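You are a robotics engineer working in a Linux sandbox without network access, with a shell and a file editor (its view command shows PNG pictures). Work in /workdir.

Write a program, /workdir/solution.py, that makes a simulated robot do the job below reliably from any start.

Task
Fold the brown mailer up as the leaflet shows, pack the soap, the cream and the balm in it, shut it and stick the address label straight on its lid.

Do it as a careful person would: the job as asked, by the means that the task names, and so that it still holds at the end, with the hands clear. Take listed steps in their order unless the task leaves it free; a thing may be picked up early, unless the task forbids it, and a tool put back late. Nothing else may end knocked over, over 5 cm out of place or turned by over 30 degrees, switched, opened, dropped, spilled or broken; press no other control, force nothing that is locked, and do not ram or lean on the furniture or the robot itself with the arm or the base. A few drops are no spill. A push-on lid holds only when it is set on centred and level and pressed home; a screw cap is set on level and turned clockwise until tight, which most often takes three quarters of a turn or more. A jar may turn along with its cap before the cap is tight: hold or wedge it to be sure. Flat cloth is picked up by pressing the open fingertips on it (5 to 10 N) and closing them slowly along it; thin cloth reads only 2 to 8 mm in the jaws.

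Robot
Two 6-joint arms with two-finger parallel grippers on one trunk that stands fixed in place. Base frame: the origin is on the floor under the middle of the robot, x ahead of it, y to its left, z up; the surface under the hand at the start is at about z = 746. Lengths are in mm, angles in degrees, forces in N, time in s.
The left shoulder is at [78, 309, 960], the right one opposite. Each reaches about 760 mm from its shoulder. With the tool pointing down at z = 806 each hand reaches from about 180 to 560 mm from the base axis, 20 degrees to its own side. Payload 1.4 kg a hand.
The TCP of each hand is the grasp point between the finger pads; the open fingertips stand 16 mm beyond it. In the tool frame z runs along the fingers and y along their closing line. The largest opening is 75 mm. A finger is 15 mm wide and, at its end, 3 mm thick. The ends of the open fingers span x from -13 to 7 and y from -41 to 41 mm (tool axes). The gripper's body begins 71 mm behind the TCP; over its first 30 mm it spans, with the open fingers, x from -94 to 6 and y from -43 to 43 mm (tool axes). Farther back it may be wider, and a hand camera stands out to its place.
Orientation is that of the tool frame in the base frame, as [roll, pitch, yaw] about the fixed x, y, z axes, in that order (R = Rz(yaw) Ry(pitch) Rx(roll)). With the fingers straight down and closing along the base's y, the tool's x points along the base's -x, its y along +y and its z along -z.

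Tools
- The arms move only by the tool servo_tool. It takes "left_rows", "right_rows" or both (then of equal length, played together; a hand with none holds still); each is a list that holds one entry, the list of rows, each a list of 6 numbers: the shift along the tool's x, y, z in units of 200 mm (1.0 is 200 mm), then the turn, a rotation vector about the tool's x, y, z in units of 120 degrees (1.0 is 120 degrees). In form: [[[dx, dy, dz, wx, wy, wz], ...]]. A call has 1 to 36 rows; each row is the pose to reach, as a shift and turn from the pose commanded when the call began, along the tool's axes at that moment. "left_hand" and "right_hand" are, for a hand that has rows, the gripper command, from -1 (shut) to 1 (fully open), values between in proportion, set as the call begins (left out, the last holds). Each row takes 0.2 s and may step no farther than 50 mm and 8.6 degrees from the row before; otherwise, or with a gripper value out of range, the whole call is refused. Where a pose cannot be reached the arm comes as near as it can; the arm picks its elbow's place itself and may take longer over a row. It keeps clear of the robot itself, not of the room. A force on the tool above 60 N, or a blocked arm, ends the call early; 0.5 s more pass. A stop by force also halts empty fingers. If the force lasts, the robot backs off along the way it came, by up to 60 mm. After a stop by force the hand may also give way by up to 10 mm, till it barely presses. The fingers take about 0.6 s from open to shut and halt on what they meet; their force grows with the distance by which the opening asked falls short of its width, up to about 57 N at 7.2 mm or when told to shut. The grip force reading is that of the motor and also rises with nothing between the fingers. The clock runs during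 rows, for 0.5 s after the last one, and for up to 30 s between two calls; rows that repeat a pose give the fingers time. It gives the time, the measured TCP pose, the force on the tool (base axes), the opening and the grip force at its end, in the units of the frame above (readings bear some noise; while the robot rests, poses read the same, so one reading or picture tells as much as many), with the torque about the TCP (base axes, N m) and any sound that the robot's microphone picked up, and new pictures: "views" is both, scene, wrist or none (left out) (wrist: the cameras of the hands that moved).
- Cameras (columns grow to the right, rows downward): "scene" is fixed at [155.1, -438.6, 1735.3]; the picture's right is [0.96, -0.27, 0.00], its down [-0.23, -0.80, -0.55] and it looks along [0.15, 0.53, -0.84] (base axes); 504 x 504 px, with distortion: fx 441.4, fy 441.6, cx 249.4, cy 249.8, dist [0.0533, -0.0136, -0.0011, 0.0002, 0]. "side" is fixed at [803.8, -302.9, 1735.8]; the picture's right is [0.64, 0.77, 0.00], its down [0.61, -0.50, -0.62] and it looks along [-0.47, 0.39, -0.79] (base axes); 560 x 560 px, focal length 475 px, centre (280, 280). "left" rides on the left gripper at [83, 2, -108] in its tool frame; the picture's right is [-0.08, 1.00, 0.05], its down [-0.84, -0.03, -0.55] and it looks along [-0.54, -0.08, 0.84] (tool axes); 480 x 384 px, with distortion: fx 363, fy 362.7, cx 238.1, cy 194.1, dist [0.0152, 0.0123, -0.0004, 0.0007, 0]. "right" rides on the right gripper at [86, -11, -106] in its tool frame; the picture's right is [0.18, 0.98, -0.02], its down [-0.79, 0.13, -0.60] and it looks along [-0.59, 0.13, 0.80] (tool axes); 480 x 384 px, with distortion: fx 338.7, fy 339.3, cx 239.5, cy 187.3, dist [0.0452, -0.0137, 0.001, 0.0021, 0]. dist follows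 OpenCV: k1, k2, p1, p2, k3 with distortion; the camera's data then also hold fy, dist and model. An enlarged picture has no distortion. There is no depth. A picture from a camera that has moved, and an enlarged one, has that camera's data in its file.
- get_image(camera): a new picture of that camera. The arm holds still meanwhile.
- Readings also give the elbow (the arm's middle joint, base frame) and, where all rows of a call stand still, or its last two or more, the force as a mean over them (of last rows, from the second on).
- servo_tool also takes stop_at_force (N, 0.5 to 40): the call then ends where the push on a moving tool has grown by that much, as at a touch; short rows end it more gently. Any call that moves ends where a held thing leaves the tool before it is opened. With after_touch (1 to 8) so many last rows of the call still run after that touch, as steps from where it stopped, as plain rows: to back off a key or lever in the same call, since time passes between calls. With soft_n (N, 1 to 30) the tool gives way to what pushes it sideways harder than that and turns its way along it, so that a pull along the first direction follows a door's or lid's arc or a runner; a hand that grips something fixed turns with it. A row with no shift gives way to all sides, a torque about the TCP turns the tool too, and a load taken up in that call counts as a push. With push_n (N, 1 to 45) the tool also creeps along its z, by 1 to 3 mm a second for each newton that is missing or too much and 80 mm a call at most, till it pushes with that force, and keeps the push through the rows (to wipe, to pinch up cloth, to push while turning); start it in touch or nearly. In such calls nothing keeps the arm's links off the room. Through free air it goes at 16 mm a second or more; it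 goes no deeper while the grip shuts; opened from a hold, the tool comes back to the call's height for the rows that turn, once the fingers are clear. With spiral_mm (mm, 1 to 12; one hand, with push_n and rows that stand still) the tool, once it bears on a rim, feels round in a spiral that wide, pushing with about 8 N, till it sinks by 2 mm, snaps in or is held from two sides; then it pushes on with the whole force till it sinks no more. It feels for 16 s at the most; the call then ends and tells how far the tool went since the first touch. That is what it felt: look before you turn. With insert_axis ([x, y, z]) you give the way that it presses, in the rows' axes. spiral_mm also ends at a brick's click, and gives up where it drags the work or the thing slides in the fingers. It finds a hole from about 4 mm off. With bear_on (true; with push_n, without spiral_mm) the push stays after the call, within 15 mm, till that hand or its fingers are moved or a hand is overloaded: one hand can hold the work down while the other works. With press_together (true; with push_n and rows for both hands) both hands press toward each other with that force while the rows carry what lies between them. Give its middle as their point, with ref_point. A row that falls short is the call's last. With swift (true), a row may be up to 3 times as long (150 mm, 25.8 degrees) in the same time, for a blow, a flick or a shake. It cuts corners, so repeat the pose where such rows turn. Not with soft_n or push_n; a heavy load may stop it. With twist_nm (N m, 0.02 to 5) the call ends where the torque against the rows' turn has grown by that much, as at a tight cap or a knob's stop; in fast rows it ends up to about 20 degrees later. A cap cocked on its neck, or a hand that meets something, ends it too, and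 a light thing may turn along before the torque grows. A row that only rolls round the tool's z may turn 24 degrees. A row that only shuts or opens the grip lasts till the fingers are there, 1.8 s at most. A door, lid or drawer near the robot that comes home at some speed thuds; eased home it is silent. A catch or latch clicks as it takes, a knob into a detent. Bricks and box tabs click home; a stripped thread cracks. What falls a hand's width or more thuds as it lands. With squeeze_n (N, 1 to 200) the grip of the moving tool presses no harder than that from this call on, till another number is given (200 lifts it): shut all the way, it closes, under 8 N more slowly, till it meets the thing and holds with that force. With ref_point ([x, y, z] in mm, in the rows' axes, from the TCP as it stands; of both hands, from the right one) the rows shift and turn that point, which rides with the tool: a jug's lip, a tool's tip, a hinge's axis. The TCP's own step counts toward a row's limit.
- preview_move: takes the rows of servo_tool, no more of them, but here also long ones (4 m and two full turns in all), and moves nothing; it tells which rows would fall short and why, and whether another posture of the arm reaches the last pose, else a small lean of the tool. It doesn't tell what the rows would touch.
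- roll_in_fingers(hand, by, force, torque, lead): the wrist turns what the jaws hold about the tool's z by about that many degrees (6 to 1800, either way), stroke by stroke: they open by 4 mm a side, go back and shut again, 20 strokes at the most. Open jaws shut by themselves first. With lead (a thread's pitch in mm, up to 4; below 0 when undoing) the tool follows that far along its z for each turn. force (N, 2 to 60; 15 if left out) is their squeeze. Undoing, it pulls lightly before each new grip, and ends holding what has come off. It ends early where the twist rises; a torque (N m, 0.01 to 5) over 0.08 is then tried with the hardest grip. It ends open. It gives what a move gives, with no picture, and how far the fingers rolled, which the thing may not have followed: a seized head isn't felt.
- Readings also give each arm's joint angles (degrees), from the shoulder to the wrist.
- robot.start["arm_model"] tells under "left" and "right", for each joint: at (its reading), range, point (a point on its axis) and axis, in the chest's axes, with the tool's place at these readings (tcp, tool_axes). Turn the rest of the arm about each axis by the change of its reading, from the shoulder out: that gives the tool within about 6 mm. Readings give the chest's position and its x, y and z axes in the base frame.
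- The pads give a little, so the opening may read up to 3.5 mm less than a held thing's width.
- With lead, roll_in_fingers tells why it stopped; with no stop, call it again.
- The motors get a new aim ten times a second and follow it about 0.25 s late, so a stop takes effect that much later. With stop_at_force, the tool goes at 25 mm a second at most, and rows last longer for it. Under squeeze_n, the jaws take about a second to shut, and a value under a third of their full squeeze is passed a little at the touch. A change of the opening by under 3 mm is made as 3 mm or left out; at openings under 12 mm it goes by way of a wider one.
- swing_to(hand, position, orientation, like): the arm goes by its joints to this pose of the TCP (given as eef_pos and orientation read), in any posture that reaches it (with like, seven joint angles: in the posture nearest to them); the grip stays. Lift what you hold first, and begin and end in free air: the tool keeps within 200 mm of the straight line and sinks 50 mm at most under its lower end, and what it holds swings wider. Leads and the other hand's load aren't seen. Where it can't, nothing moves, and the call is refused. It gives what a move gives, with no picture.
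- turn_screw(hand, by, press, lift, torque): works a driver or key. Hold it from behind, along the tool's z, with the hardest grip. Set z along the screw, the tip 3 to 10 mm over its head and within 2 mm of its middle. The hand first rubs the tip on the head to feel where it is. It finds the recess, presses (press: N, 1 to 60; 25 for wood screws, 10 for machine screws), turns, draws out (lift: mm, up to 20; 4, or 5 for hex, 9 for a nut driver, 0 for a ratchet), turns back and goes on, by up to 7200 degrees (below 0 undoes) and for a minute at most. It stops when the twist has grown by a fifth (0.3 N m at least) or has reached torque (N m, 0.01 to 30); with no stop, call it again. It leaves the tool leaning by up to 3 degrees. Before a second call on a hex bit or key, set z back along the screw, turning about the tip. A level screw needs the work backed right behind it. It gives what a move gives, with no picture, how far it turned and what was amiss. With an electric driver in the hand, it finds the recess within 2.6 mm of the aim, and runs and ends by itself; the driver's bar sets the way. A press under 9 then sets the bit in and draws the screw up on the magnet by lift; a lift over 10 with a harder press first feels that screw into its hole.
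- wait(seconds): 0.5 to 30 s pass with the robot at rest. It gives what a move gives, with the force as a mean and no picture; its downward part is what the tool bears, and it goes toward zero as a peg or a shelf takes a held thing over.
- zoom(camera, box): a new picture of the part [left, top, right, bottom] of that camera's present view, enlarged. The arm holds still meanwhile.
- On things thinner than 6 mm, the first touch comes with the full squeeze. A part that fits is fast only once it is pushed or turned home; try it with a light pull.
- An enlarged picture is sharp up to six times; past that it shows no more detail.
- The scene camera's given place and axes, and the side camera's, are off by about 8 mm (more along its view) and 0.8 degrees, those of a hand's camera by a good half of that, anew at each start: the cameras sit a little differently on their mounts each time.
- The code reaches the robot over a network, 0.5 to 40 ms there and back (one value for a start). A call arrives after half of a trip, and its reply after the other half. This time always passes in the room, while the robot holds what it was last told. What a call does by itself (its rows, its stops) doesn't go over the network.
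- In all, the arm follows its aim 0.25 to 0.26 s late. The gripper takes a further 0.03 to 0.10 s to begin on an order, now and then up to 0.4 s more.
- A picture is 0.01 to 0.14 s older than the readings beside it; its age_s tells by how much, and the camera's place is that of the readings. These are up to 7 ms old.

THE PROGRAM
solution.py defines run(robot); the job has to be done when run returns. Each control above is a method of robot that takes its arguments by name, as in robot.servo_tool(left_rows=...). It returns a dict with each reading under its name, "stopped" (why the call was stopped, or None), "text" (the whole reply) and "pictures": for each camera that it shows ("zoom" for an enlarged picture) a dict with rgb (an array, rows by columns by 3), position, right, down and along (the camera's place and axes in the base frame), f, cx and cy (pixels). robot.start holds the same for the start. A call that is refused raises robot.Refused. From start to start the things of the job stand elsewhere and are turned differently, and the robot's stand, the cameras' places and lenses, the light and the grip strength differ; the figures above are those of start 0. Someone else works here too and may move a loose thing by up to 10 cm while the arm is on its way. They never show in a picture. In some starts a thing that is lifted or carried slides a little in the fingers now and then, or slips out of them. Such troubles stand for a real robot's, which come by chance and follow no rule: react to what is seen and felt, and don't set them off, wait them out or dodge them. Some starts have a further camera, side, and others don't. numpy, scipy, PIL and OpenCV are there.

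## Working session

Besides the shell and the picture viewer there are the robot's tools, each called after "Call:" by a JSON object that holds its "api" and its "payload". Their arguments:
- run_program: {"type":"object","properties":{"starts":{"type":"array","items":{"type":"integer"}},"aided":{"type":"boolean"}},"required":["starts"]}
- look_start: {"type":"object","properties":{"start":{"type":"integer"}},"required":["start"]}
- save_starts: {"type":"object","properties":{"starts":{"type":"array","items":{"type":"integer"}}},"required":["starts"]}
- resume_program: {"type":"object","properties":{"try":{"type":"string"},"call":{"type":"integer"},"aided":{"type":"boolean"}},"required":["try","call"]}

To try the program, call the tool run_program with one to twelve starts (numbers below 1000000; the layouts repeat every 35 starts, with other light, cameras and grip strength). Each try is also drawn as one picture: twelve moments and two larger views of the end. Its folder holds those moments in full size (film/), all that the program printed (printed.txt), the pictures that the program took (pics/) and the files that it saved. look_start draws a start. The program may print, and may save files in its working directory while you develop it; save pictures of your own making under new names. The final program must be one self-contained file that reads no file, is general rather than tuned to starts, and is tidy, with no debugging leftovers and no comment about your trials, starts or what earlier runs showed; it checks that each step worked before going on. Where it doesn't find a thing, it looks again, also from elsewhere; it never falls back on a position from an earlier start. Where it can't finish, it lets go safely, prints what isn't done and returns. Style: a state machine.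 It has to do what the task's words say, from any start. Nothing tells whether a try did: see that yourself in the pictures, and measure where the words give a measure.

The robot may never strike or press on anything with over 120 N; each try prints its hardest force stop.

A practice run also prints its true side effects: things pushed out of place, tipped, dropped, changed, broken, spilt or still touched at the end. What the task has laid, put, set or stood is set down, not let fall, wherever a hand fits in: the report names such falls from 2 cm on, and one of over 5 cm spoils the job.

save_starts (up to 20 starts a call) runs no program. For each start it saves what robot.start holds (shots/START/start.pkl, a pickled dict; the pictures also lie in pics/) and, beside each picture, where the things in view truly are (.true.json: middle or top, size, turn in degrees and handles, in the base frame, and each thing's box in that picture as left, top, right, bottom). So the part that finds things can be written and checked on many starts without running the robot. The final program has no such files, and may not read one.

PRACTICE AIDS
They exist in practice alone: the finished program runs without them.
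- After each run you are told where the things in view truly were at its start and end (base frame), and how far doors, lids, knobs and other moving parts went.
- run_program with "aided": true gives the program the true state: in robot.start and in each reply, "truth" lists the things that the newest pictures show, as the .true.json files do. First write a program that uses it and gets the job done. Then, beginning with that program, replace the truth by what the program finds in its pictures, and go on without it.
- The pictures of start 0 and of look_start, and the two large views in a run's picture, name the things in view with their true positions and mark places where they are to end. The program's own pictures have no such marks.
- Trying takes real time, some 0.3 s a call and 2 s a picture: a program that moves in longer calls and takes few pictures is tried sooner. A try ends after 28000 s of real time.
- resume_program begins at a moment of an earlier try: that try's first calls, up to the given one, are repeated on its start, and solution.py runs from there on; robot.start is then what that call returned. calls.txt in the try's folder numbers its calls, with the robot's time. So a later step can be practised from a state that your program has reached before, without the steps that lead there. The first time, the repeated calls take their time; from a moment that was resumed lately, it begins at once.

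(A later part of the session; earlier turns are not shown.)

```bash
cd /workdir && wc -l src/*.py && ls exp tools
```

```text
  155 src/a_kin.py
  312 src/b_card.py
  327 src/c_rig.py
  137 src/d_plan.py
  159 src/e_survey.py
  157 src/f_moves.py
  175 src/h_walls.py
  144 src/i_sides.py
  162 src/k_lid.py
  118 src/z_dev.py
 1846 total
exp:
calib.py
e1.py
e10.py
e11.py
e12.py
e13.py
e14.py
e15.py
e16.py
e17.py
e18.py
e2.py
e3.py
e3b.py
e4.py
e5.py
e5b.py
e6.py
e7.py
e8.py
e9.py
k_lid_pinch_tuck.txt

tools:
bm
build.py
ctx.py
dev.py
film.py
last
layouts.py
mock.py
n
nn
rect0.py
ser.py
sheet.py
show.py
t1.py
t10.py
t2.py
t3.py
t4.py
t5.py
t6.py
t7.py
t8.py
t9.py
```

```bash
cd /workdir && cat src/k_lid.py && cat exp/e18.py && cat tools/bm
```

```text
from i_sides import *  # DEV


# ---------------------------------------------------------------- the lid

SPRING = 0.64


class Closer(SideFolder):

    def take_side(self, hand):
        """Grip a finished side wall from above, near its front end."""
        s = SIGN[hand]
        crease = self.rim("bottom", (-12, s * WIDTH), s * 90)

        def at(lean):
            return fork(crease, s, 9.7, 0, -s * lean, MID, 42)

        pose = at(*self.choose(hand, [(abs(b - 48) / 50, (b,)) for b in range(20, 57, 4)], [(at, self.angles, 36)],
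                               skip=[n for n in PANELS if n.startswith(hand) and "wing" not in n]))
        self.go(hand, shifted(pose, 36 * EZ), 36, [pose])
        self.rig.grip(hand, 0)
        st(self, "took", hand)  # TRACE
        if not 6 < self.arms[hand].opening < 12:
            raise Failure("the side wall is not in the fingers")
        self.grasp = inv(self.place) @ pose
        self.rig.press(hand, -6 * EZ)

    def on_wing(self, hand, lean, angle):
        s = SIGN[hand]
        rim = self.rim(hand + " wing", (LID_AT + 66, s * (WING_AT + 26)), 0, self.shape({hand + " wing": angle}))
        return fork(rim, s, THICK, 90, -s * lean)

    def take_wing(self, hand, lean, angle):
        pose = self.on_wing(hand, lean, angle)
        self.go(hand, pose @ frame(p=(0, 0, -50)), 32, [pose])
        self.rig.grip(hand, 0)
        st(self, "wing gripped", hand)  # TRACE
        if not 1 < self.arms[hand].opening < 5:
            raise Failure("the wing is not in the fingers")

    def turn_wing(self, hand):
        """Grip the wing and turn it, so that its crease gives and the lid's does not."""
        wing = hand + " wing"
        now = self.angles.get(wing, 0.0)
        lean, end = self.choose(
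            hand, [(abs(b - 45) / 100 + (150 - e) / 50, (b, e)) for b in range(35, 61, 5) for e in range(90, 151, 5)],
            [(lambda b, e, k=k: self.on_wing(hand, b, now + k * (e - now)), self.angles, 30 if k < 1 else THICK)
             for k in (0, 0.6, 1)], skip=[wing])
        rest = SPRING * (end - 11)
        self.take_wing(hand, lean, now)
        self.rig.line(hand, [self.on_wing(hand, lean, a) for a in np.linspace(now, end, 22)])
        st(self, "wing turned", hand)  # TRACE
        self.rig.call("wait", seconds=3)
        self.rig.line(hand, [self.on_wing(hand, lean, a) for a in np.linspace(end, rest, 10)])
        self.rig.grip(hand, 26, 2)
        self.rig.line(hand, [self.arms[hand].goal @ frame(p=(0, 0, -50))])
        st(self, "wing free", hand)  # TRACE
        self.angles[wing] = rest - 6

    def pinch_wing(self, hand, end=155):
        """One finger pushes the wing on round and pinches it toward the other, which backs the lid."""
        s, opening, inward = SIGN[hand], 38, 30
        crease = self.rim("lid", (LID_AT + 58, s * WING_AT), s * 90)

        def at(lean, out, opening=opening):
            return fork(crease, s, opening, 90, s * lean, out, -2 * (opening > 30))

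        lean, = self.choose(hand, [(abs(b - 28) / 60, (b,)) for b in range(12, 37, 4)],
                            [(lambda b, k=k: at(b, k), self.angles, opening) for k in (45, -inward)], skip=[hand + " wing"])
        self.go(hand, at(lean, 50), opening, [at(lean, 18)])
        steps = (0, -15, -inward)
        self.guide(hand, [at(lean, k) for k in steps], [2.2 * crease[:3, :3] @ unit(vec(0, -opening, k)) for k in steps])
        narrow = inward * math.tan(math.radians(180 - end)) + THICK
        self.shove(hand, [at(lean, -inward, narrow)] * 3, [-3 * crease[:3, 1]] * 3, 40, narrow)
        st(self, "wing pinched", hand)  # TRACE
        self.rig.call("wait", seconds=4)
        self.shove(hand, [at(lean, -inward), at(lean, 30)], [np.zeros(3)] * 2, 70, opening)
        st(self, "wing free", hand)  # TRACE
        self.angles[hand + " wing"] = 88

    def break_tuck(self, hand):
        """Grip the tuck and turn it square, so that its crease gives and the lid's does not."""
        s = SIGN[hand]

        def at(lean, v, angle):
            rim = self.rim("tuck", (TUCK_AT + 30, s * v), 0, self.shape({"tuck": angle, "lid": min(0, 22 - 0.4 * angle)}))
            return fork(rim, s, THICK, 90, -s * lean)

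        now = self.angles.get("tuck", 0.0)
        *pick, end = self.choose(
            hand, [(abs(b - 50) / 200 + (100 - e) / 40, (b, v, e))
                   for b in range(20, 76, 5) for v in (15, 35, 55) for e in range(70, 101, 5)],
            [(lambda b, v, e, k=k: at(b, v, now + k * (e - now)), self.angles, 26 if k < 1 else THICK) for k in (0, 0.6, 1)],
            skip=["tuck"])
        rest = SPRING * (end - 11)
        self.go(hand, at(*pick, now) @ frame(p=(0, 0, -60)), 30, [at(*pick, now)])
        self.rig.grip(hand, 0)
        st(self, "tuck gripped", hand)  # TRACE
        self.rig.line(hand, [at(*pick, a) for a in np.linspace(now, end, 14)], 50)
        st(self, "tuck turned", hand)  # TRACE
        self.rig.call("wait", seconds=3)
        self.rig.line(hand, [at(*pick, a) for a in np.linspace(end, rest, 7)], 50)
        self.rig.grip(hand, 26, 2)
        self.rig.line(hand, [at(*pick, rest) @ frame(p=(0, 0, -60))])
        st(self, "tuck free", hand)  # TRACE
        self.angles["tuck"] = rest

    def shut_lid(self, hand, bend=118):
        """Two fingertips take the corner between lid and tuck, which curls the tuck in, and swing it into the box.

        The tuck is bent no more than it must be: its spring against the front wall keeps the lid down.
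        """
        s, opening, tuck = SIGN[hand], 44, self.angles["tuck"]

        def corner(lid):
            return self.rim("lid", (TUCK_AT, 0), 0, self.shape({"lid": lid}))

        def at(lean, tuck, lid, off=0.0):
            tilt = min(92 + lid, 180 - bend / 2)
            tip = polar(42, tuck) + polar(MID + off, tuck - 90) + (0, MID)
            return fork(corner(lid), s, opening, tilt, -s * lean, *(tip + polar(opening, -tilt)))

        lean, = self.choose(hand, [(b / 150, (b,)) for b in range(0, 51, 5)],
                            [(lambda b, k=k: at(b, *k), self.shape({"tuck": k[0], "lid": k[1]}), opening)
                             for k in ((tuck, 0, 14), (bend, 72))], False, ["tuck", "lid", "front"])
        self.go(hand, at(lean, tuck, 0, 14), opening)
        ahead = self.place[:3, 0]
        self.guide(hand, [at(lean, a, 5) for a in (55, 66, 76)], [-0.4 * ahead - 1.8 * EZ, -2.2 * EZ, -2.6 * EZ])
        mate = other(hand)
        self.rig.grip(mate, 20, 2)
        self.rig.line(mate, [self.arms[mate].goal @ frame(p=(0, 0, -60))])
        self.angles.update(tuck=76, lid=5)
        backstop, = self.plan(mate, [self.behind("back", (106, 0), {})])
        self.go(mate, shifted(backstop, 15 * ahead), 0, [backstop], 40)
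        origin, extra = self.place, np.zeros(3)
        for tuck, lid in [(90, 5), (104, 6), (bend - 4, 10)] + [(bend, a) for a in (20, 30, 40, 49, 57, 65, 72)]:
            shape = self.shape({"tuck": tuck, "lid": lid})
            push = 3.7 * self.panel("tuck", shape)[:3, 2] + 1.6 * (lid > 12) * self.panel("lid", shape)[:3, 2] + extra
            path = through(self.arms[hand].goal, [at(lean, tuck, lid)], 40)
            pushes = np.linspace(self.arms[hand].push, push, len(path) + 1)[1:]
            self.rig.play({hand: path, mate: [backstop]}, None,
                          {hand: pushes, mate: [-0.7 * max(p @ ahead, 0) * ahead for p in pushes]})
            self.place = shifted(origin, ((self.arms[mate].tip - apply(backstop, TIP)) @ ahead) * ahead)
            extra = np.clip(extra + 0.6 * self.arms[hand].lag(at(lean, tuck, lid)), -2.5, 2.5)
            st(self, f"swing {tuck} {lid} {extra} {gap(origin, self.place)[0]:.1f}", hand)  # TRACE

        def on_lid(lid, tilt, opening):
            return fork(corner(lid), s, opening, tilt, -s * lean, -42)

        self.rig.play({hand: through(self.arms[hand].goal, [on_lid(76, 140, opening)], 40), mate: [backstop]}, None,
                      {hand: [-3 * EZ]})
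        st(self, "rolled", hand)  # TRACE
        self.shove(hand, [on_lid(78, 145, 64)] * 2, [-3 * EZ] * 2, 40, 64)
        st(self, "opened", hand)  # TRACE
        for force in (5, 10):
            self.shove(hand, [on_lid(90, 160, 64)] * 2, [-force * EZ] * 2, 40)
            st(self, "pressed", hand); note(self.rig.heard, tr("lid", "tuck flap"))  # TRACE
        self.rig.call("wait", seconds=5)
        self.rig.line(mate, [shifted(backstop, 20 * ahead)])
        self.lift_off(hand, 70)
        st(self, "off", hand); note(tr("lid", "tuck flap"))  # TRACE
def main(robot):
    job=revive(Closer,robot); rig=job.rig; true_obstacles(job); rig.heard=''; true_look(job)
    job.shut_lid('right'); job.angles.update(lid=90,tuck=90)
    for k in range(2): rig.call('wait',seconds=10); note(tr('lid','tuck flap'))
    true_look(job); job.park('right'); job.park('left'); snap(job,130,at=(0,0,60)); checkpoint(job,'shut')
#!/bin/sh
# build + mock: tools/bm exp runs/../ck.pkl [start]
cd /workdir; python3 tools/build.py exp/$1.py ${2:+runs/$2} && timeout 200 python3 tools/mock.py ${3:-31} | cut -c1-440 | grep -v " at \[\|^ *[~^]*$" | tail -${4:-14}
```

```bash
cd /workdir && cat src/a_kin.py src/b_card.py
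```

```text
import math
import re

import cv2
import numpy as np
from scipy import ndimage
from scipy.optimize import least_squares
from scipy.spatial.transform import Rotation

HANDS = ("left", "right")
JOINTS = [0, 1, 3, 4, 5, 6]
EX, EY, EZ = np.eye(3)
DOWN = np.diag([-1.0, 1.0, -1.0])


# ---------------------------------------------------------------- geometry

def vec(*a):
    return np.array(a, float)


def unit(v):
    return v / np.linalg.norm(v, axis=-1, keepdims=True)


def rot(axis, deg):
    x, y, z = axis
    k = np.array([[0, -z, y], [z, 0, -x], [-y, x, 0]], float)
    a = math.radians(deg)
    return np.eye(3) + math.sin(a) * k + (1 - math.cos(a)) * (k @ k)


def rotvec(w):
    n = math.sqrt(w[0] ** 2 + w[1] ** 2 + w[2] ** 2)
    return rot(np.asarray(w) / n, n) if n > 1e-12 else np.eye(3)


def logrot(r):
    return Rotation.from_matrix(r).as_rotvec(degrees=True)


def frame(r=None, p=None):
    t = np.eye(4)
    if r is not None:
        t[:3, :3] = r
    if p is not None:
        t[:3, 3] = p
    return t


def inv(t):
    return frame(t[:3, :3].T, -t[:3, :3].T @ t[:3, 3])


def apply(t, pts):
    return np.asarray(pts, float) @ t[:3, :3].T + t[:3, 3]


def hinge(point, axis, deg):
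    r = rot(axis, deg)
    return frame(r, point - r @ point)


def wrap(deg, period=360.0):
    return (deg + period / 2) % period - period / 2


def blend(a, b, s):
    w = logrot(a[:3, :3].T @ b[:3, :3])
    return frame(a[:3, :3] @ rotvec(w * s), a[:3, 3] + s * (b[:3, 3] - a[:3, 3]))


def gap(a, b):
    """Shift (mm) and turn (degrees), in base axes, that lead from pose a to pose b."""
    return np.r_[b[:3, 3] - a[:3, 3], logrot(b[:3, :3] @ a[:3, :3].T)]


def nudge(t, d):
    return frame(rotvec(d[3:]) @ t[:3, :3], t[:3, 3] + d[:3])


class Chain:
    """Forward and inverse kinematics of one arm, from the model that the robot gives."""

    def __init__(self, start, hand):
        m = start["arm_model"][hand]
        chest = frame(np.array(start["chest axes"], float).T, start["chest position"])
        self.at = np.array(m["at"], float)[JOINTS]
        self.low, self.high = np.array(m["range"], float)[JOINTS].T
        self.points = apply(chest, np.array(m["point"], float)[JOINTS])
        self.axes = unit(np.array(m["axis"], float)[JOINTS] @ chest[:3, :3].T)
        tool = chest @ frame(np.array(m["tool_axes"], float).T, m["tcp"])
        self.tool = frame(Rotation.from_matrix(tool[:3, :3]).as_matrix(), tool[:3, 3])

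    def links(self, q):
        """The tool's pose, and a point and the direction of each joint's axis; leading axes of q broadcast."""
        a = np.radians(q - self.at)[..., None, None]
        k = np.swapaxes(np.cross(self.axes[:, None], np.eye(3)), 1, 2)
        t = np.tile(np.eye(4), a.shape)
        t[..., :3, :3] += np.sin(a) * k + (1 - np.cos(a)) * (k @ k)
        t[..., :3, 3:] = self.points[..., None] - t[..., :3, :3] @ self.points[..., None]
        for i in range(1, 6):
            t[..., i, :, :] = t[..., i - 1, :, :] @ t[..., i, :, :]
        points = t[..., :3, :3] @ self.points[..., None] + t[..., :3, 3:]
        return t[..., 5, :, :] @ self.tool, points[..., 0], (t[..., :3, :3] @ self.axes[..., None])[..., 0]

    def jacobian(self, q):
        t, points, axes = self.links(q)
        return t, np.vstack([np.cross(axes, t[:3, 3] - points).T * math.pi / 180, axes.T])

    def solve(self, target, q):
        """Joint angles nearest to the pose, and by how much (mm plus degrees) they miss it."""
        q = np.array(q, float)
        weight = vec(1, 1, 1, 3, 3, 3)
        for _ in range(60):
            t, jac = self.jacobian(q)
            err = gap(t, target)
            if np.abs(err).max() < 0.01:
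                break
            jac = jac * weight[:, None]
            step = np.linalg.solve(jac.T @ jac + 0.02 * np.eye(6), jac.T @ (err * weight))
            q = np.clip(q + step * min(1.0, 20 / np.abs(step).max()), self.low, self.high)
        return q, float(np.linalg.norm(err))

    def posture(self, poses):
        """Closed-form joint angles for many tool poses, with the places of elbow, forearm end and wrist."""
        base, shoulder, elbow, fore, pivot, _ = self.points
        upper, lower = np.linalg.norm(elbow - shoulder), np.linalg.norm(fore - elbow)
        centre = pivot + self.axes[4] * ((fore - pivot) @ self.axes[4])
        bend = math.degrees(math.acos((elbow - shoulder) @ (fore - elbow) / upper / lower)) - self.at[2]
        x, z = poses[..., :3, 0], poses[..., :3, 2]
        wrist = poses[..., :3, :3] @ apply(inv(self.tool), centre) + poses[..., :3, 3]
        out = unit((wrist - base) * vec(1, 1, 0))
        side = np.cross(EZ, out)
        lean = (z * side).sum(-1)
        link = unit(z - lean[..., None] * side)
        end = wrist - np.linalg.norm(centre - fore) * link
        root = base + out * np.hypot(*(shoulder - base)[:2]) + EZ * (shoulder - base)[2]
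        far = np.linalg.norm(end - root, axis=-1)
        lift = (np.arctan2(((end - root) * out).sum(-1), (end - root)[..., 2])
                - np.arccos(np.clip((upper ** 2 + far ** 2 - lower ** 2) / (2 * upper * far), -1, 1)))
        fold = np.degrees(np.arccos(np.clip((far ** 2 - upper ** 2 - lower ** 2) / (2 * upper * lower), -1, 1)))
        fold = np.where(fold > 8, fold - bend, -90)
        pitch = np.degrees(np.arctan2((link * out).sum(-1), link[..., 2]))
        rest = np.cross(side, link)
        roll = np.arctan2((x * np.cross(z, rest)).sum(-1), (x * rest).sum(-1))
        mirror = self.axes[0, 2]
        q = np.stack([mirror * np.degrees(np.arctan2(out[..., 1], out[..., 0])), np.degrees(lift), fold,
                      wrap(pitch - np.degrees(lift) - fold), 90 - mirror * np.degrees(np.arcsin(lean)),
                      mirror * np.degrees(roll)], -1)
        knee = root + upper * (np.sin(lift)[..., None] * out + np.cos(lift)[..., None] * EZ)
        return q, np.stack([root, knee, end, wrist, wrist - 62 * rest], -2)

    def margin(self, q):
        return np.minimum(q - self.low, self.high - q).min(-1)
from a_kin import *  # DEV


# ---------------------------------------------------------------- the mailer's shape
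# Mailer frame: origin on the table under the middle of the bottom, x toward the lid,
# y to the left, z up. Lengths are those of the die cut.

THICK = 3.0
MID = THICK / 2
DEPTH, WIDTH, HEIGHT = 56.5, 98.3, 63.0
LID_AT, TUCK_AT, TUCK_END = 119.4, 227.8, 284.4
EAR_AT, EAR_END = 95.0, 147.5
TOP_AT, INNER_AT, INNER_END = 161.4, 168.1, 229.5
WING_AT, WING_END = 86.7, 141.1
SIGN = {"left": 1, "right": -1}


class Panel:
    """A stiff part of the blank. Its rim lists (x, y, cut): cut marks the edge to the next corner."""

    def __init__(self, parent, point, axis, rim, holes=()):
        self.parent, self.point, self.axis = parent, vec(*point, MID), np.array(axis, float)
        self.outline = np.array([c[:2] for c in rim], float)
        places, normals = [], []
        for loop, way in [(rim, 1)] + [(hole, -1) for hole in holes]:
            xy = np.array([c[:2] for c in loop], float)
            nxt = np.roll(xy, -1, 0)
            way *= np.sign((xy[:, 0] * nxt[:, 1] - xy[:, 1] * nxt[:, 0]).sum())
            for a, b, corner in zip(xy, nxt, loop):
                length = np.linalg.norm(b - a)
                count = max(1, int((length - 3) / 4))
                if corner[2] and length > 4:
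                    for s in (np.arange(count) - (count - 1) / 2) * 4 / length + 0.5:
                        places.append([*(a + s * (b - a)), MID])
                        normals.append(way * vec(b[1] - a[1], a[0] - b[0], 0) / length)
        self.places, self.normals = np.reshape(places, (-1, 3)), np.reshape(normals, (-1, 3))
        self.corner = self.outline.min(0) - 2
        cover = np.ones((np.ptp(self.outline, axis=0)[::-1] + 5).astype(int), np.uint8)
        cv2.fillPoly(cover, [np.round((self.outline - self.corner) * 8).astype(np.int32)], 0, shift=3)
        self.beside = ndimage.distance_transform_edt(cover) - ndimage.distance_transform_edt(1 - cover)

    def outside(self, xy):
        """How far points in the panel's plane lie beyond its rim; negative within."""
        within = np.clip(xy - self.corner, 0, np.array(self.beside.shape[::-1]) - 1)
        i = np.round(within).astype(int)
        return self.beside[i[..., 1], i[..., 0]] + np.linalg.norm(xy - self.corner - within, axis=-1)

    def covers(self, xy):
        return self.outside(xy) < 0


def die_cut():
    def both(half):
        back = [(x, -y, half[i - 1][2] if i else 0) for i, (x, y, _) in enumerate(half)]
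        return half + back[::-1]

    slots = [[(a * 17.7, b * 89.6, 1), (a * 41.3, b * 89.6, 1), (a * 41.3, b * 94.1, 1), (a * 17.7, b * 94.1, 1)]
             for a in (1, -1) for b in (1, -1)]
    panels = {
        "bottom": Panel(None, (-DEPTH, 0), -EY, both([(-DEPTH, WIDTH, 0), (DEPTH, WIDTH, 0)]), slots),
        "front": Panel("bottom", (-DEPTH, 0), EY, both(
            [(-DEPTH, 95.7, 0), (-119.1, 95.7, 1), (-119.1, 11, 1), (-113.6, 9.5, 1), (-109.6, 5.5, 1),
             (-108.1, 0.1, 1)])),
        "back": Panel("bottom", (DEPTH, 0), -EY, both([(DEPTH, 95.7, 0), (LID_AT, 95.7, 0)])),
        "lid": Panel("back", (LID_AT, 0), -EY, both(
            [(LID_AT, 87.7, 0), (220.7, 87.7, 1), (228.4, 87.7, 1), (228.4, 82.7, 0)])),
        "tuck": Panel("lid", (TUCK_AT, 0), -EY, both(
            [(TUCK_AT, 82.7, 1), (264.4, 82.7, 1), (272.1, 81.2, 1), (278.5, 76.8, 1), (282.9, 70.4, 1),
             (TUCK_END, 62.7, 1)])),
    }
    ear = [(59.4, EAR_AT, 1), (59.4, 144, 1), (62.6, EAR_END, 1), (101.3, EAR_END, 1), (115.1, 122.8, 1),
           (116.9, EAR_AT, 0)]
    for side, s in SIGN.items():
        for name, parent, at, rim in (
            ("outer", "bottom", WIDTH, [(-56.5, WIDTH, 1), (-57.7, 104, 1), (-57.7, 162.2, 0), (57.7, 162.2, 1),
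                                        (57.7, 104, 1), (56.5, WIDTH, 0)]),
            ("top", side + " outer", TOP_AT, [(-53.7, TOP_AT, 1), (-53.6, INNER_AT, 0), (53.6, INNER_AT, 1),
                                              (53.7, TOP_AT, 0)]),
            ("inner", side + " top", INNER_AT, [
                (-53.6, INNER_AT, 1), (-50.7, INNER_END, 1), (-40.5, INNER_END, 0), (-38.5, 232.5, 0),
                (-20.5, 232.5, 0), (-18.5, INNER_END, 1), (18.5, INNER_END, 0), (20.5, 232.5, 0), (38.5, 232.5, 0),
                (40.5, INNER_END, 1), (50.7, INNER_END, 1), (53.6, INNER_AT, 0)]),
            ("front ear", "front", EAR_AT, [(-x, y, cut) for x, y, cut in ear]),
            ("back ear", "back", EAR_AT, ear),
            ("wing", "lid", WING_AT, [(121.4, WING_AT, 1), (123.9, 98, 1), (130.6, 110, 1), (141.2, 122.2, 1),
                                      (153.7, 132.2, 1), (167.9, WING_END, 1), (202.9, WING_END, 1),
                                      (221.2, WING_AT, 0)]),
        ):
            panels[f"{side} {name}"] = Panel(parent, (0, s * at), s * EX, [(x, s * y, cut) for x, y, cut in rim])
    return panels


PANELS = die_cut()


def folded(angles):
    """Pose of each panel in the mailer frame. The bottom's own angle tips it about its front crease."""
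    poses = {}
    for name, p in PANELS.items():
        poses[name] = poses.get(p.parent, np.eye(4)) @ hinge(p.point, p.axis, angles.get(name, 0.0))
    return poses


def cut_edges(angles):
    """Points along all cut edges with their outward normals and their panels' normals."""
    poses = folded(angles)
    places = np.vstack([apply(poses[n], p.places) for n, p in PANELS.items()])
    normals = np.vstack([p.normals @ poses[n][:3, :3].T for n, p in PANELS.items()])
    faces = np.vstack([np.tile(poses[n][:3, 2], (len(p.places), 1)) for n, p in PANELS.items()])
    return places, normals, faces


EDGE_OWNER = np.concatenate([[n] * len(p.places) for n, p in PANELS.items()])


def in_sight(angles, places, owners, eye):
    """Which points no other panel hides from the eye."""
    seen = np.ones(len(places), bool)
    for name, t in folded(angles).items():
        back = inv(t)
        a, b = apply(back, places), apply(back, eye)
        s = (MID - a[:, 2]) / (b[2] - a[:, 2] + 1e-9)
        cross = a + s[:, None] * (b - a)
        seen &= ~((s > 0) & (s < 1) & (np.abs(a[:, 2] - MID) > MID + 0.2) & (owners != name)
                  & PANELS[name].covers(cross[:, :2]))
    return seen


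# ---------------------------------------------------------------- pictures

class View:
    """A picture with its camera."""

    def __init__(self, picture):
        self.rgb = np.asarray(picture["rgb"], np.uint8)
        axes = np.c_[picture["right"], picture["down"], picture["along"]]
        self.pose = frame(Rotation.from_matrix(axes).as_matrix(), picture["position"])
        self.f = vec(picture["f"], picture.get("fy", picture["f"]))
        self.centre = vec(picture["cx"], picture["cy"]) - 0.5
        self.dist = np.array(picture.get("dist", np.zeros(5)), float)
        log = np.log(self.rgb.astype(np.float32) + 6)
        self.layers = np.dstack([np.log(self.rgb.astype(np.float32) @ np.float32([0.3, 0.59, 0.11]) + 6),
                                 log[..., 0] - log[..., 1], log[..., 1] - log[..., 2]])
        self.free = np.ones(self.rgb.shape[:2], np.float32)

    def distort(self, xy):
        k1, k2, p1, p2, k3 = self.dist
        x, y = xy[..., 0], xy[..., 1]
        r2 = np.minimum(x * x + y * y, 1.5)
        s = 1 + r2 * (k1 + r2 * (k2 + r2 * k3))
        return np.stack([x * s + 2 * p1 * x * y + p2 * (r2 + 2 * x * x),
                         y * s + p1 * (r2 + 2 * y * y) + 2 * p2 * x * y], -1)

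    def project(self, pts, pose):
        c = apply(inv(pose), pts)
        xy = np.clip(c[..., :2] / np.maximum(c[..., 2:], 1e-3), -4, 4)
        return self.distort(xy) * self.f + self.centre

    def rays(self, px, pose):
        seen = (np.asarray(px, float) - self.centre) / self.f
        xy = seen.copy()
        for _ in range(5):
            xy += seen - self.distort(xy)
        return np.concatenate([xy, np.ones_like(xy[..., :1])], -1) @ pose[:3, :3].T

    def on_plane(self, px, pose, z):
        d = self.rays(px, pose)
        return pose[:3, 3] + d * (z - pose[2, 3]) / d[..., 2:]


def sample(image, px):
    """The image's values at these pixels; zero outside."""
    flat = np.ascontiguousarray(px, np.float32).reshape(-1, px.shape[-2], 2)
    out = cv2.remap(image, flat, None, cv2.INTER_LINEAR, borderMode=cv2.BORDER_CONSTANT)
    return out.reshape(px.shape[:-1] + image.shape[2:])


def plan_grid(low, high, step, z):
    x, y = np.meshgrid(np.arange(low[0], high[0], step), np.arange(low[1], high[1], step))
    return np.dstack([x, y, np.full_like(x, z)])


def placed(x, y, yaw, z=0.0):
    return frame(rot(EZ, yaw), (x, y, z))


def search_blank(view, pose, reach, yaws, step):
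    """Best place of the flat blank on the plane z = 0, within reach of the origin, and its score."""
    half = np.ceil((300 + np.asarray(reach)) / step) * step
    px = view.project(plan_grid(-half, half + 1, step, THICK), pose)
    coarse = max(0.5, 0.4 * step * view.f[0] / np.linalg.norm(pose[:3, 3]))
    valid = cv2.erode((sample(view.free, px) > 0.99).astype(np.float32), np.ones((5, 5)))
    red = cv2.GaussianBlur(sample(cv2.GaussianBlur(view.layers[..., 1], (0, 0), coarse), px), (0, 0), 1.0)
    slope = np.dstack(np.gradient(red)[::-1])
    slope *= (valid / (np.linalg.norm(slope, axis=2) + 0.02))[..., None]
    dark = cv2.morphologyEx(view.layers[..., 0], cv2.MORPH_BLACKHAT, np.ones((7, 7)))
    dark = sample(cv2.GaussianBlur(np.clip(dark - 0.1, 0, 0.4), (0, 0), coarse), px) * valid
    dark = cv2.GaussianBlur(dark, (0, 0), 1.0) - cv2.GaussianBlur(dark, (0, 0), 4.0)
    field = np.dstack([slope, 5 * dark]).astype(np.float32)
    places, normals, _ = cut_edges({})
    size = int(np.ceil(300 / step))
    best = (-1.0, None)
    for yaw in yaws:
        r = rot(EZ, yaw)
        p, n = places @ r.T, normals @ r.T
        facing = (n * unit(pose[:3, 3] - p)).sum(1) > 0.1
        stencil = np.zeros((2 * size + 1, 2 * size + 1, 3), np.float32)
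        i = np.round(p[:, :2] / step).astype(int) + size
        np.add.at(stencil, (i[:, 1], i[:, 0]), np.c_[-n[:, :2], facing])
        _, score, _, at = cv2.minMaxLoc(cv2.matchTemplate(field, stencil, cv2.TM_CCORR))
        if score > best[0]:
            best = (score, placed(*((np.array(at) + size) * step - half), yaw))
    return best[1], best[0]


def profiles(view, px, across, reach):
    """The picture's layers along short lines through px, and whether each line is unobstructed."""
    offsets = np.arange(-reach, reach + 0.1, 0.5)
    line = px[:, None] + offsets[None, :, None] * across[:, None]
    along = across[:, None, ::-1] * vec(1, -1)
    values = sum(sample(view.layers, line + k * along) for k in (-1.5, 0, 1.5)) / 3
    return offsets, values, sample(view.free, line) > 0.99


def peaks(offsets, score, spread):
    """Sub-pixel place and height of the best peak in each row, nearer ones preferred."""
    top = (score >= np.roll(score, 1, 1)) & (score > np.roll(score, -1, 1))
    i = np.argmax(np.where(top, np.minimum(score, 2.5) * np.exp(-0.5 * (offsets / spread) ** 2), 0), 1)
    i = np.clip(i, 1, len(offsets) - 2)
    a, b, c = (score[np.arange(len(i)), i + k] for k in (-1, 0, 1))
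    shift = np.clip(0.5 * (a - c) / np.minimum(a - 2 * b + c, -1e-9), -1, 1)
    return offsets[i] + 0.5 * shift, np.where(top[np.arange(len(i)), i] & (np.minimum(a, c) > 0), b, 0)


def match_edges(view, pose, angles, spread, only=None):
    """Look for the mailer's cut edges near where they should show.

    Returns the edge points used, how far off their panel's middle plane each is taken,
    the search directions, the found pixels and a weight for each.
    """
    places, normals, faces = cut_edges(angles)
    sight = unit(pose[:3, 3] - places)
    side = np.sign((faces * sight).sum(1))
    px = view.project(places, pose)
    along = view.project(places + np.cross(faces, normals), pose) - px
    across = unit(along[:, ::-1] * vec(1, -1) + 1e-9)
    across *= np.sign(((view.project(places + normals, pose) - px) * across).sum(1))[:, None]
    width = np.abs(((view.project(places + THICK * faces, pose) - px) * across).sum(1))
    dark = ((normals * sight).sum(1) > 0) & (width > 0.5)
    lift = np.where(dark, 0, side * MID)
    px = view.project(places + lift[:, None] * faces, pose)
    use = (sample(view.free, px) > 0.99) & in_sight(angles, places, EDGE_OWNER, pose[:3, 3])
    use &= ~crowded(angles, places + 2.6 * normals)
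    if only is not None:
        use &= np.isin(EDGE_OWNER, only)
    index = np.flatnonzero(use)
    if not len(index):
        return index, lift[index], across[index], px[index], lift[index]
    px, across, width, dark = px[index], across[index], width[index], dark[index]
    margin = 0.5 * width.max() + 3
    offsets, values, free = profiles(view, px, across, np.ceil(2.5 * spread + margin))
    light = ndimage.gaussian_filter1d(values[..., 0], 1.2, axis=1)
    rise = np.gradient(light, axis=1)
    rows, cols = np.arange(len(px))[:, None], np.arange(len(offsets))[None]
    k = np.maximum(np.round(width), 2).astype(int)[:, None]
    before, after = -rise[rows, np.maximum(cols - k, 0)], rise[rows, np.minimum(cols + k, cols.max())]
    ridge = np.where(np.minimum(before, after) > 0, np.sqrt(np.abs(before * after)), 0) / 0.04
    step = -ndimage.gaussian_filter1d(values[..., 1], 2.5, axis=1, order=1) / 0.009
    score = np.where(dark[:, None], ridge, step) * ndimage.minimum_filter1d(free, 13, axis=1)
    score[:, np.abs(offsets) > 2.5 * spread + 0.6] = 0
    offset, height = peaks(offsets, score, spread)
    weight = np.clip(height - 0.4, 0, 1) * np.where(dark, 1.0, 0.5)
    return index, lift[index], across, px + offset[:, None] * across, weight


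def crowded(angles, points):
    """Which points lie within some panel: an edge so close to another is no clear feature."""
    hit = np.zeros(len(points), bool)
    for name, t in folded(angles).items():
        p = apply(inv(t), points)
        hit |= (np.abs(p[:, 2] - MID) < MID) & PANELS[name].covers(p[:, :2]) & (EDGE_OWNER != name)
    return hit


def refine(x, sigma, measure, spreads):
    """Robust Gauss-Newton fit. measure(x, spread) gives a residual function and weights."""
    x0, x = np.array(x, float), np.array(x, float)
    prior = 1 / np.asarray(sigma, float) ** 2
    for spread in spreads:
        residual, weight = measure(x, spread)
        r = residual(x)
        jac = np.stack([(residual(x + d) - r) / 0.02 for d in 0.02 * np.eye(len(x))], 1)
        step = np.zeros(len(x))
        for _ in range(6):
            w = weight / (1 + ((r + jac @ step) / (0.4 * spread)) ** 2) / (0.5 * spread) ** 2
            info = jac.T @ (jac * w[:, None])
            step = -np.linalg.solve(info + np.diag(prior), jac.T @ (w * r) + prior * (x - x0))
        x += step
    return x, info, residual(x), weight


def fit_camera(view, pose, angles, sigma, spreads, only=None):
    """The camera's pose in the mailer frame, with its information matrix and the edges' agreement."""
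    def measure(x, spread):
        index, lift, across, found, weight = match_edges(view, nudge(pose, x), angles, spread, only)
        places, _, faces = cut_edges(angles)
        pts = places[index] + lift[:, None] * faces[index]
        return (lambda y: ((view.project(pts, nudge(pose, y)) - found) * across).sum(1)), weight

    x, info, r, weight = refine(np.zeros(6), sigma, measure, spreads)
    good = int(((np.abs(r) < 1.2) & (weight > 0.1)).sum())
    return nudge(pose, x), info, good, good / max(len(r), 1)
```

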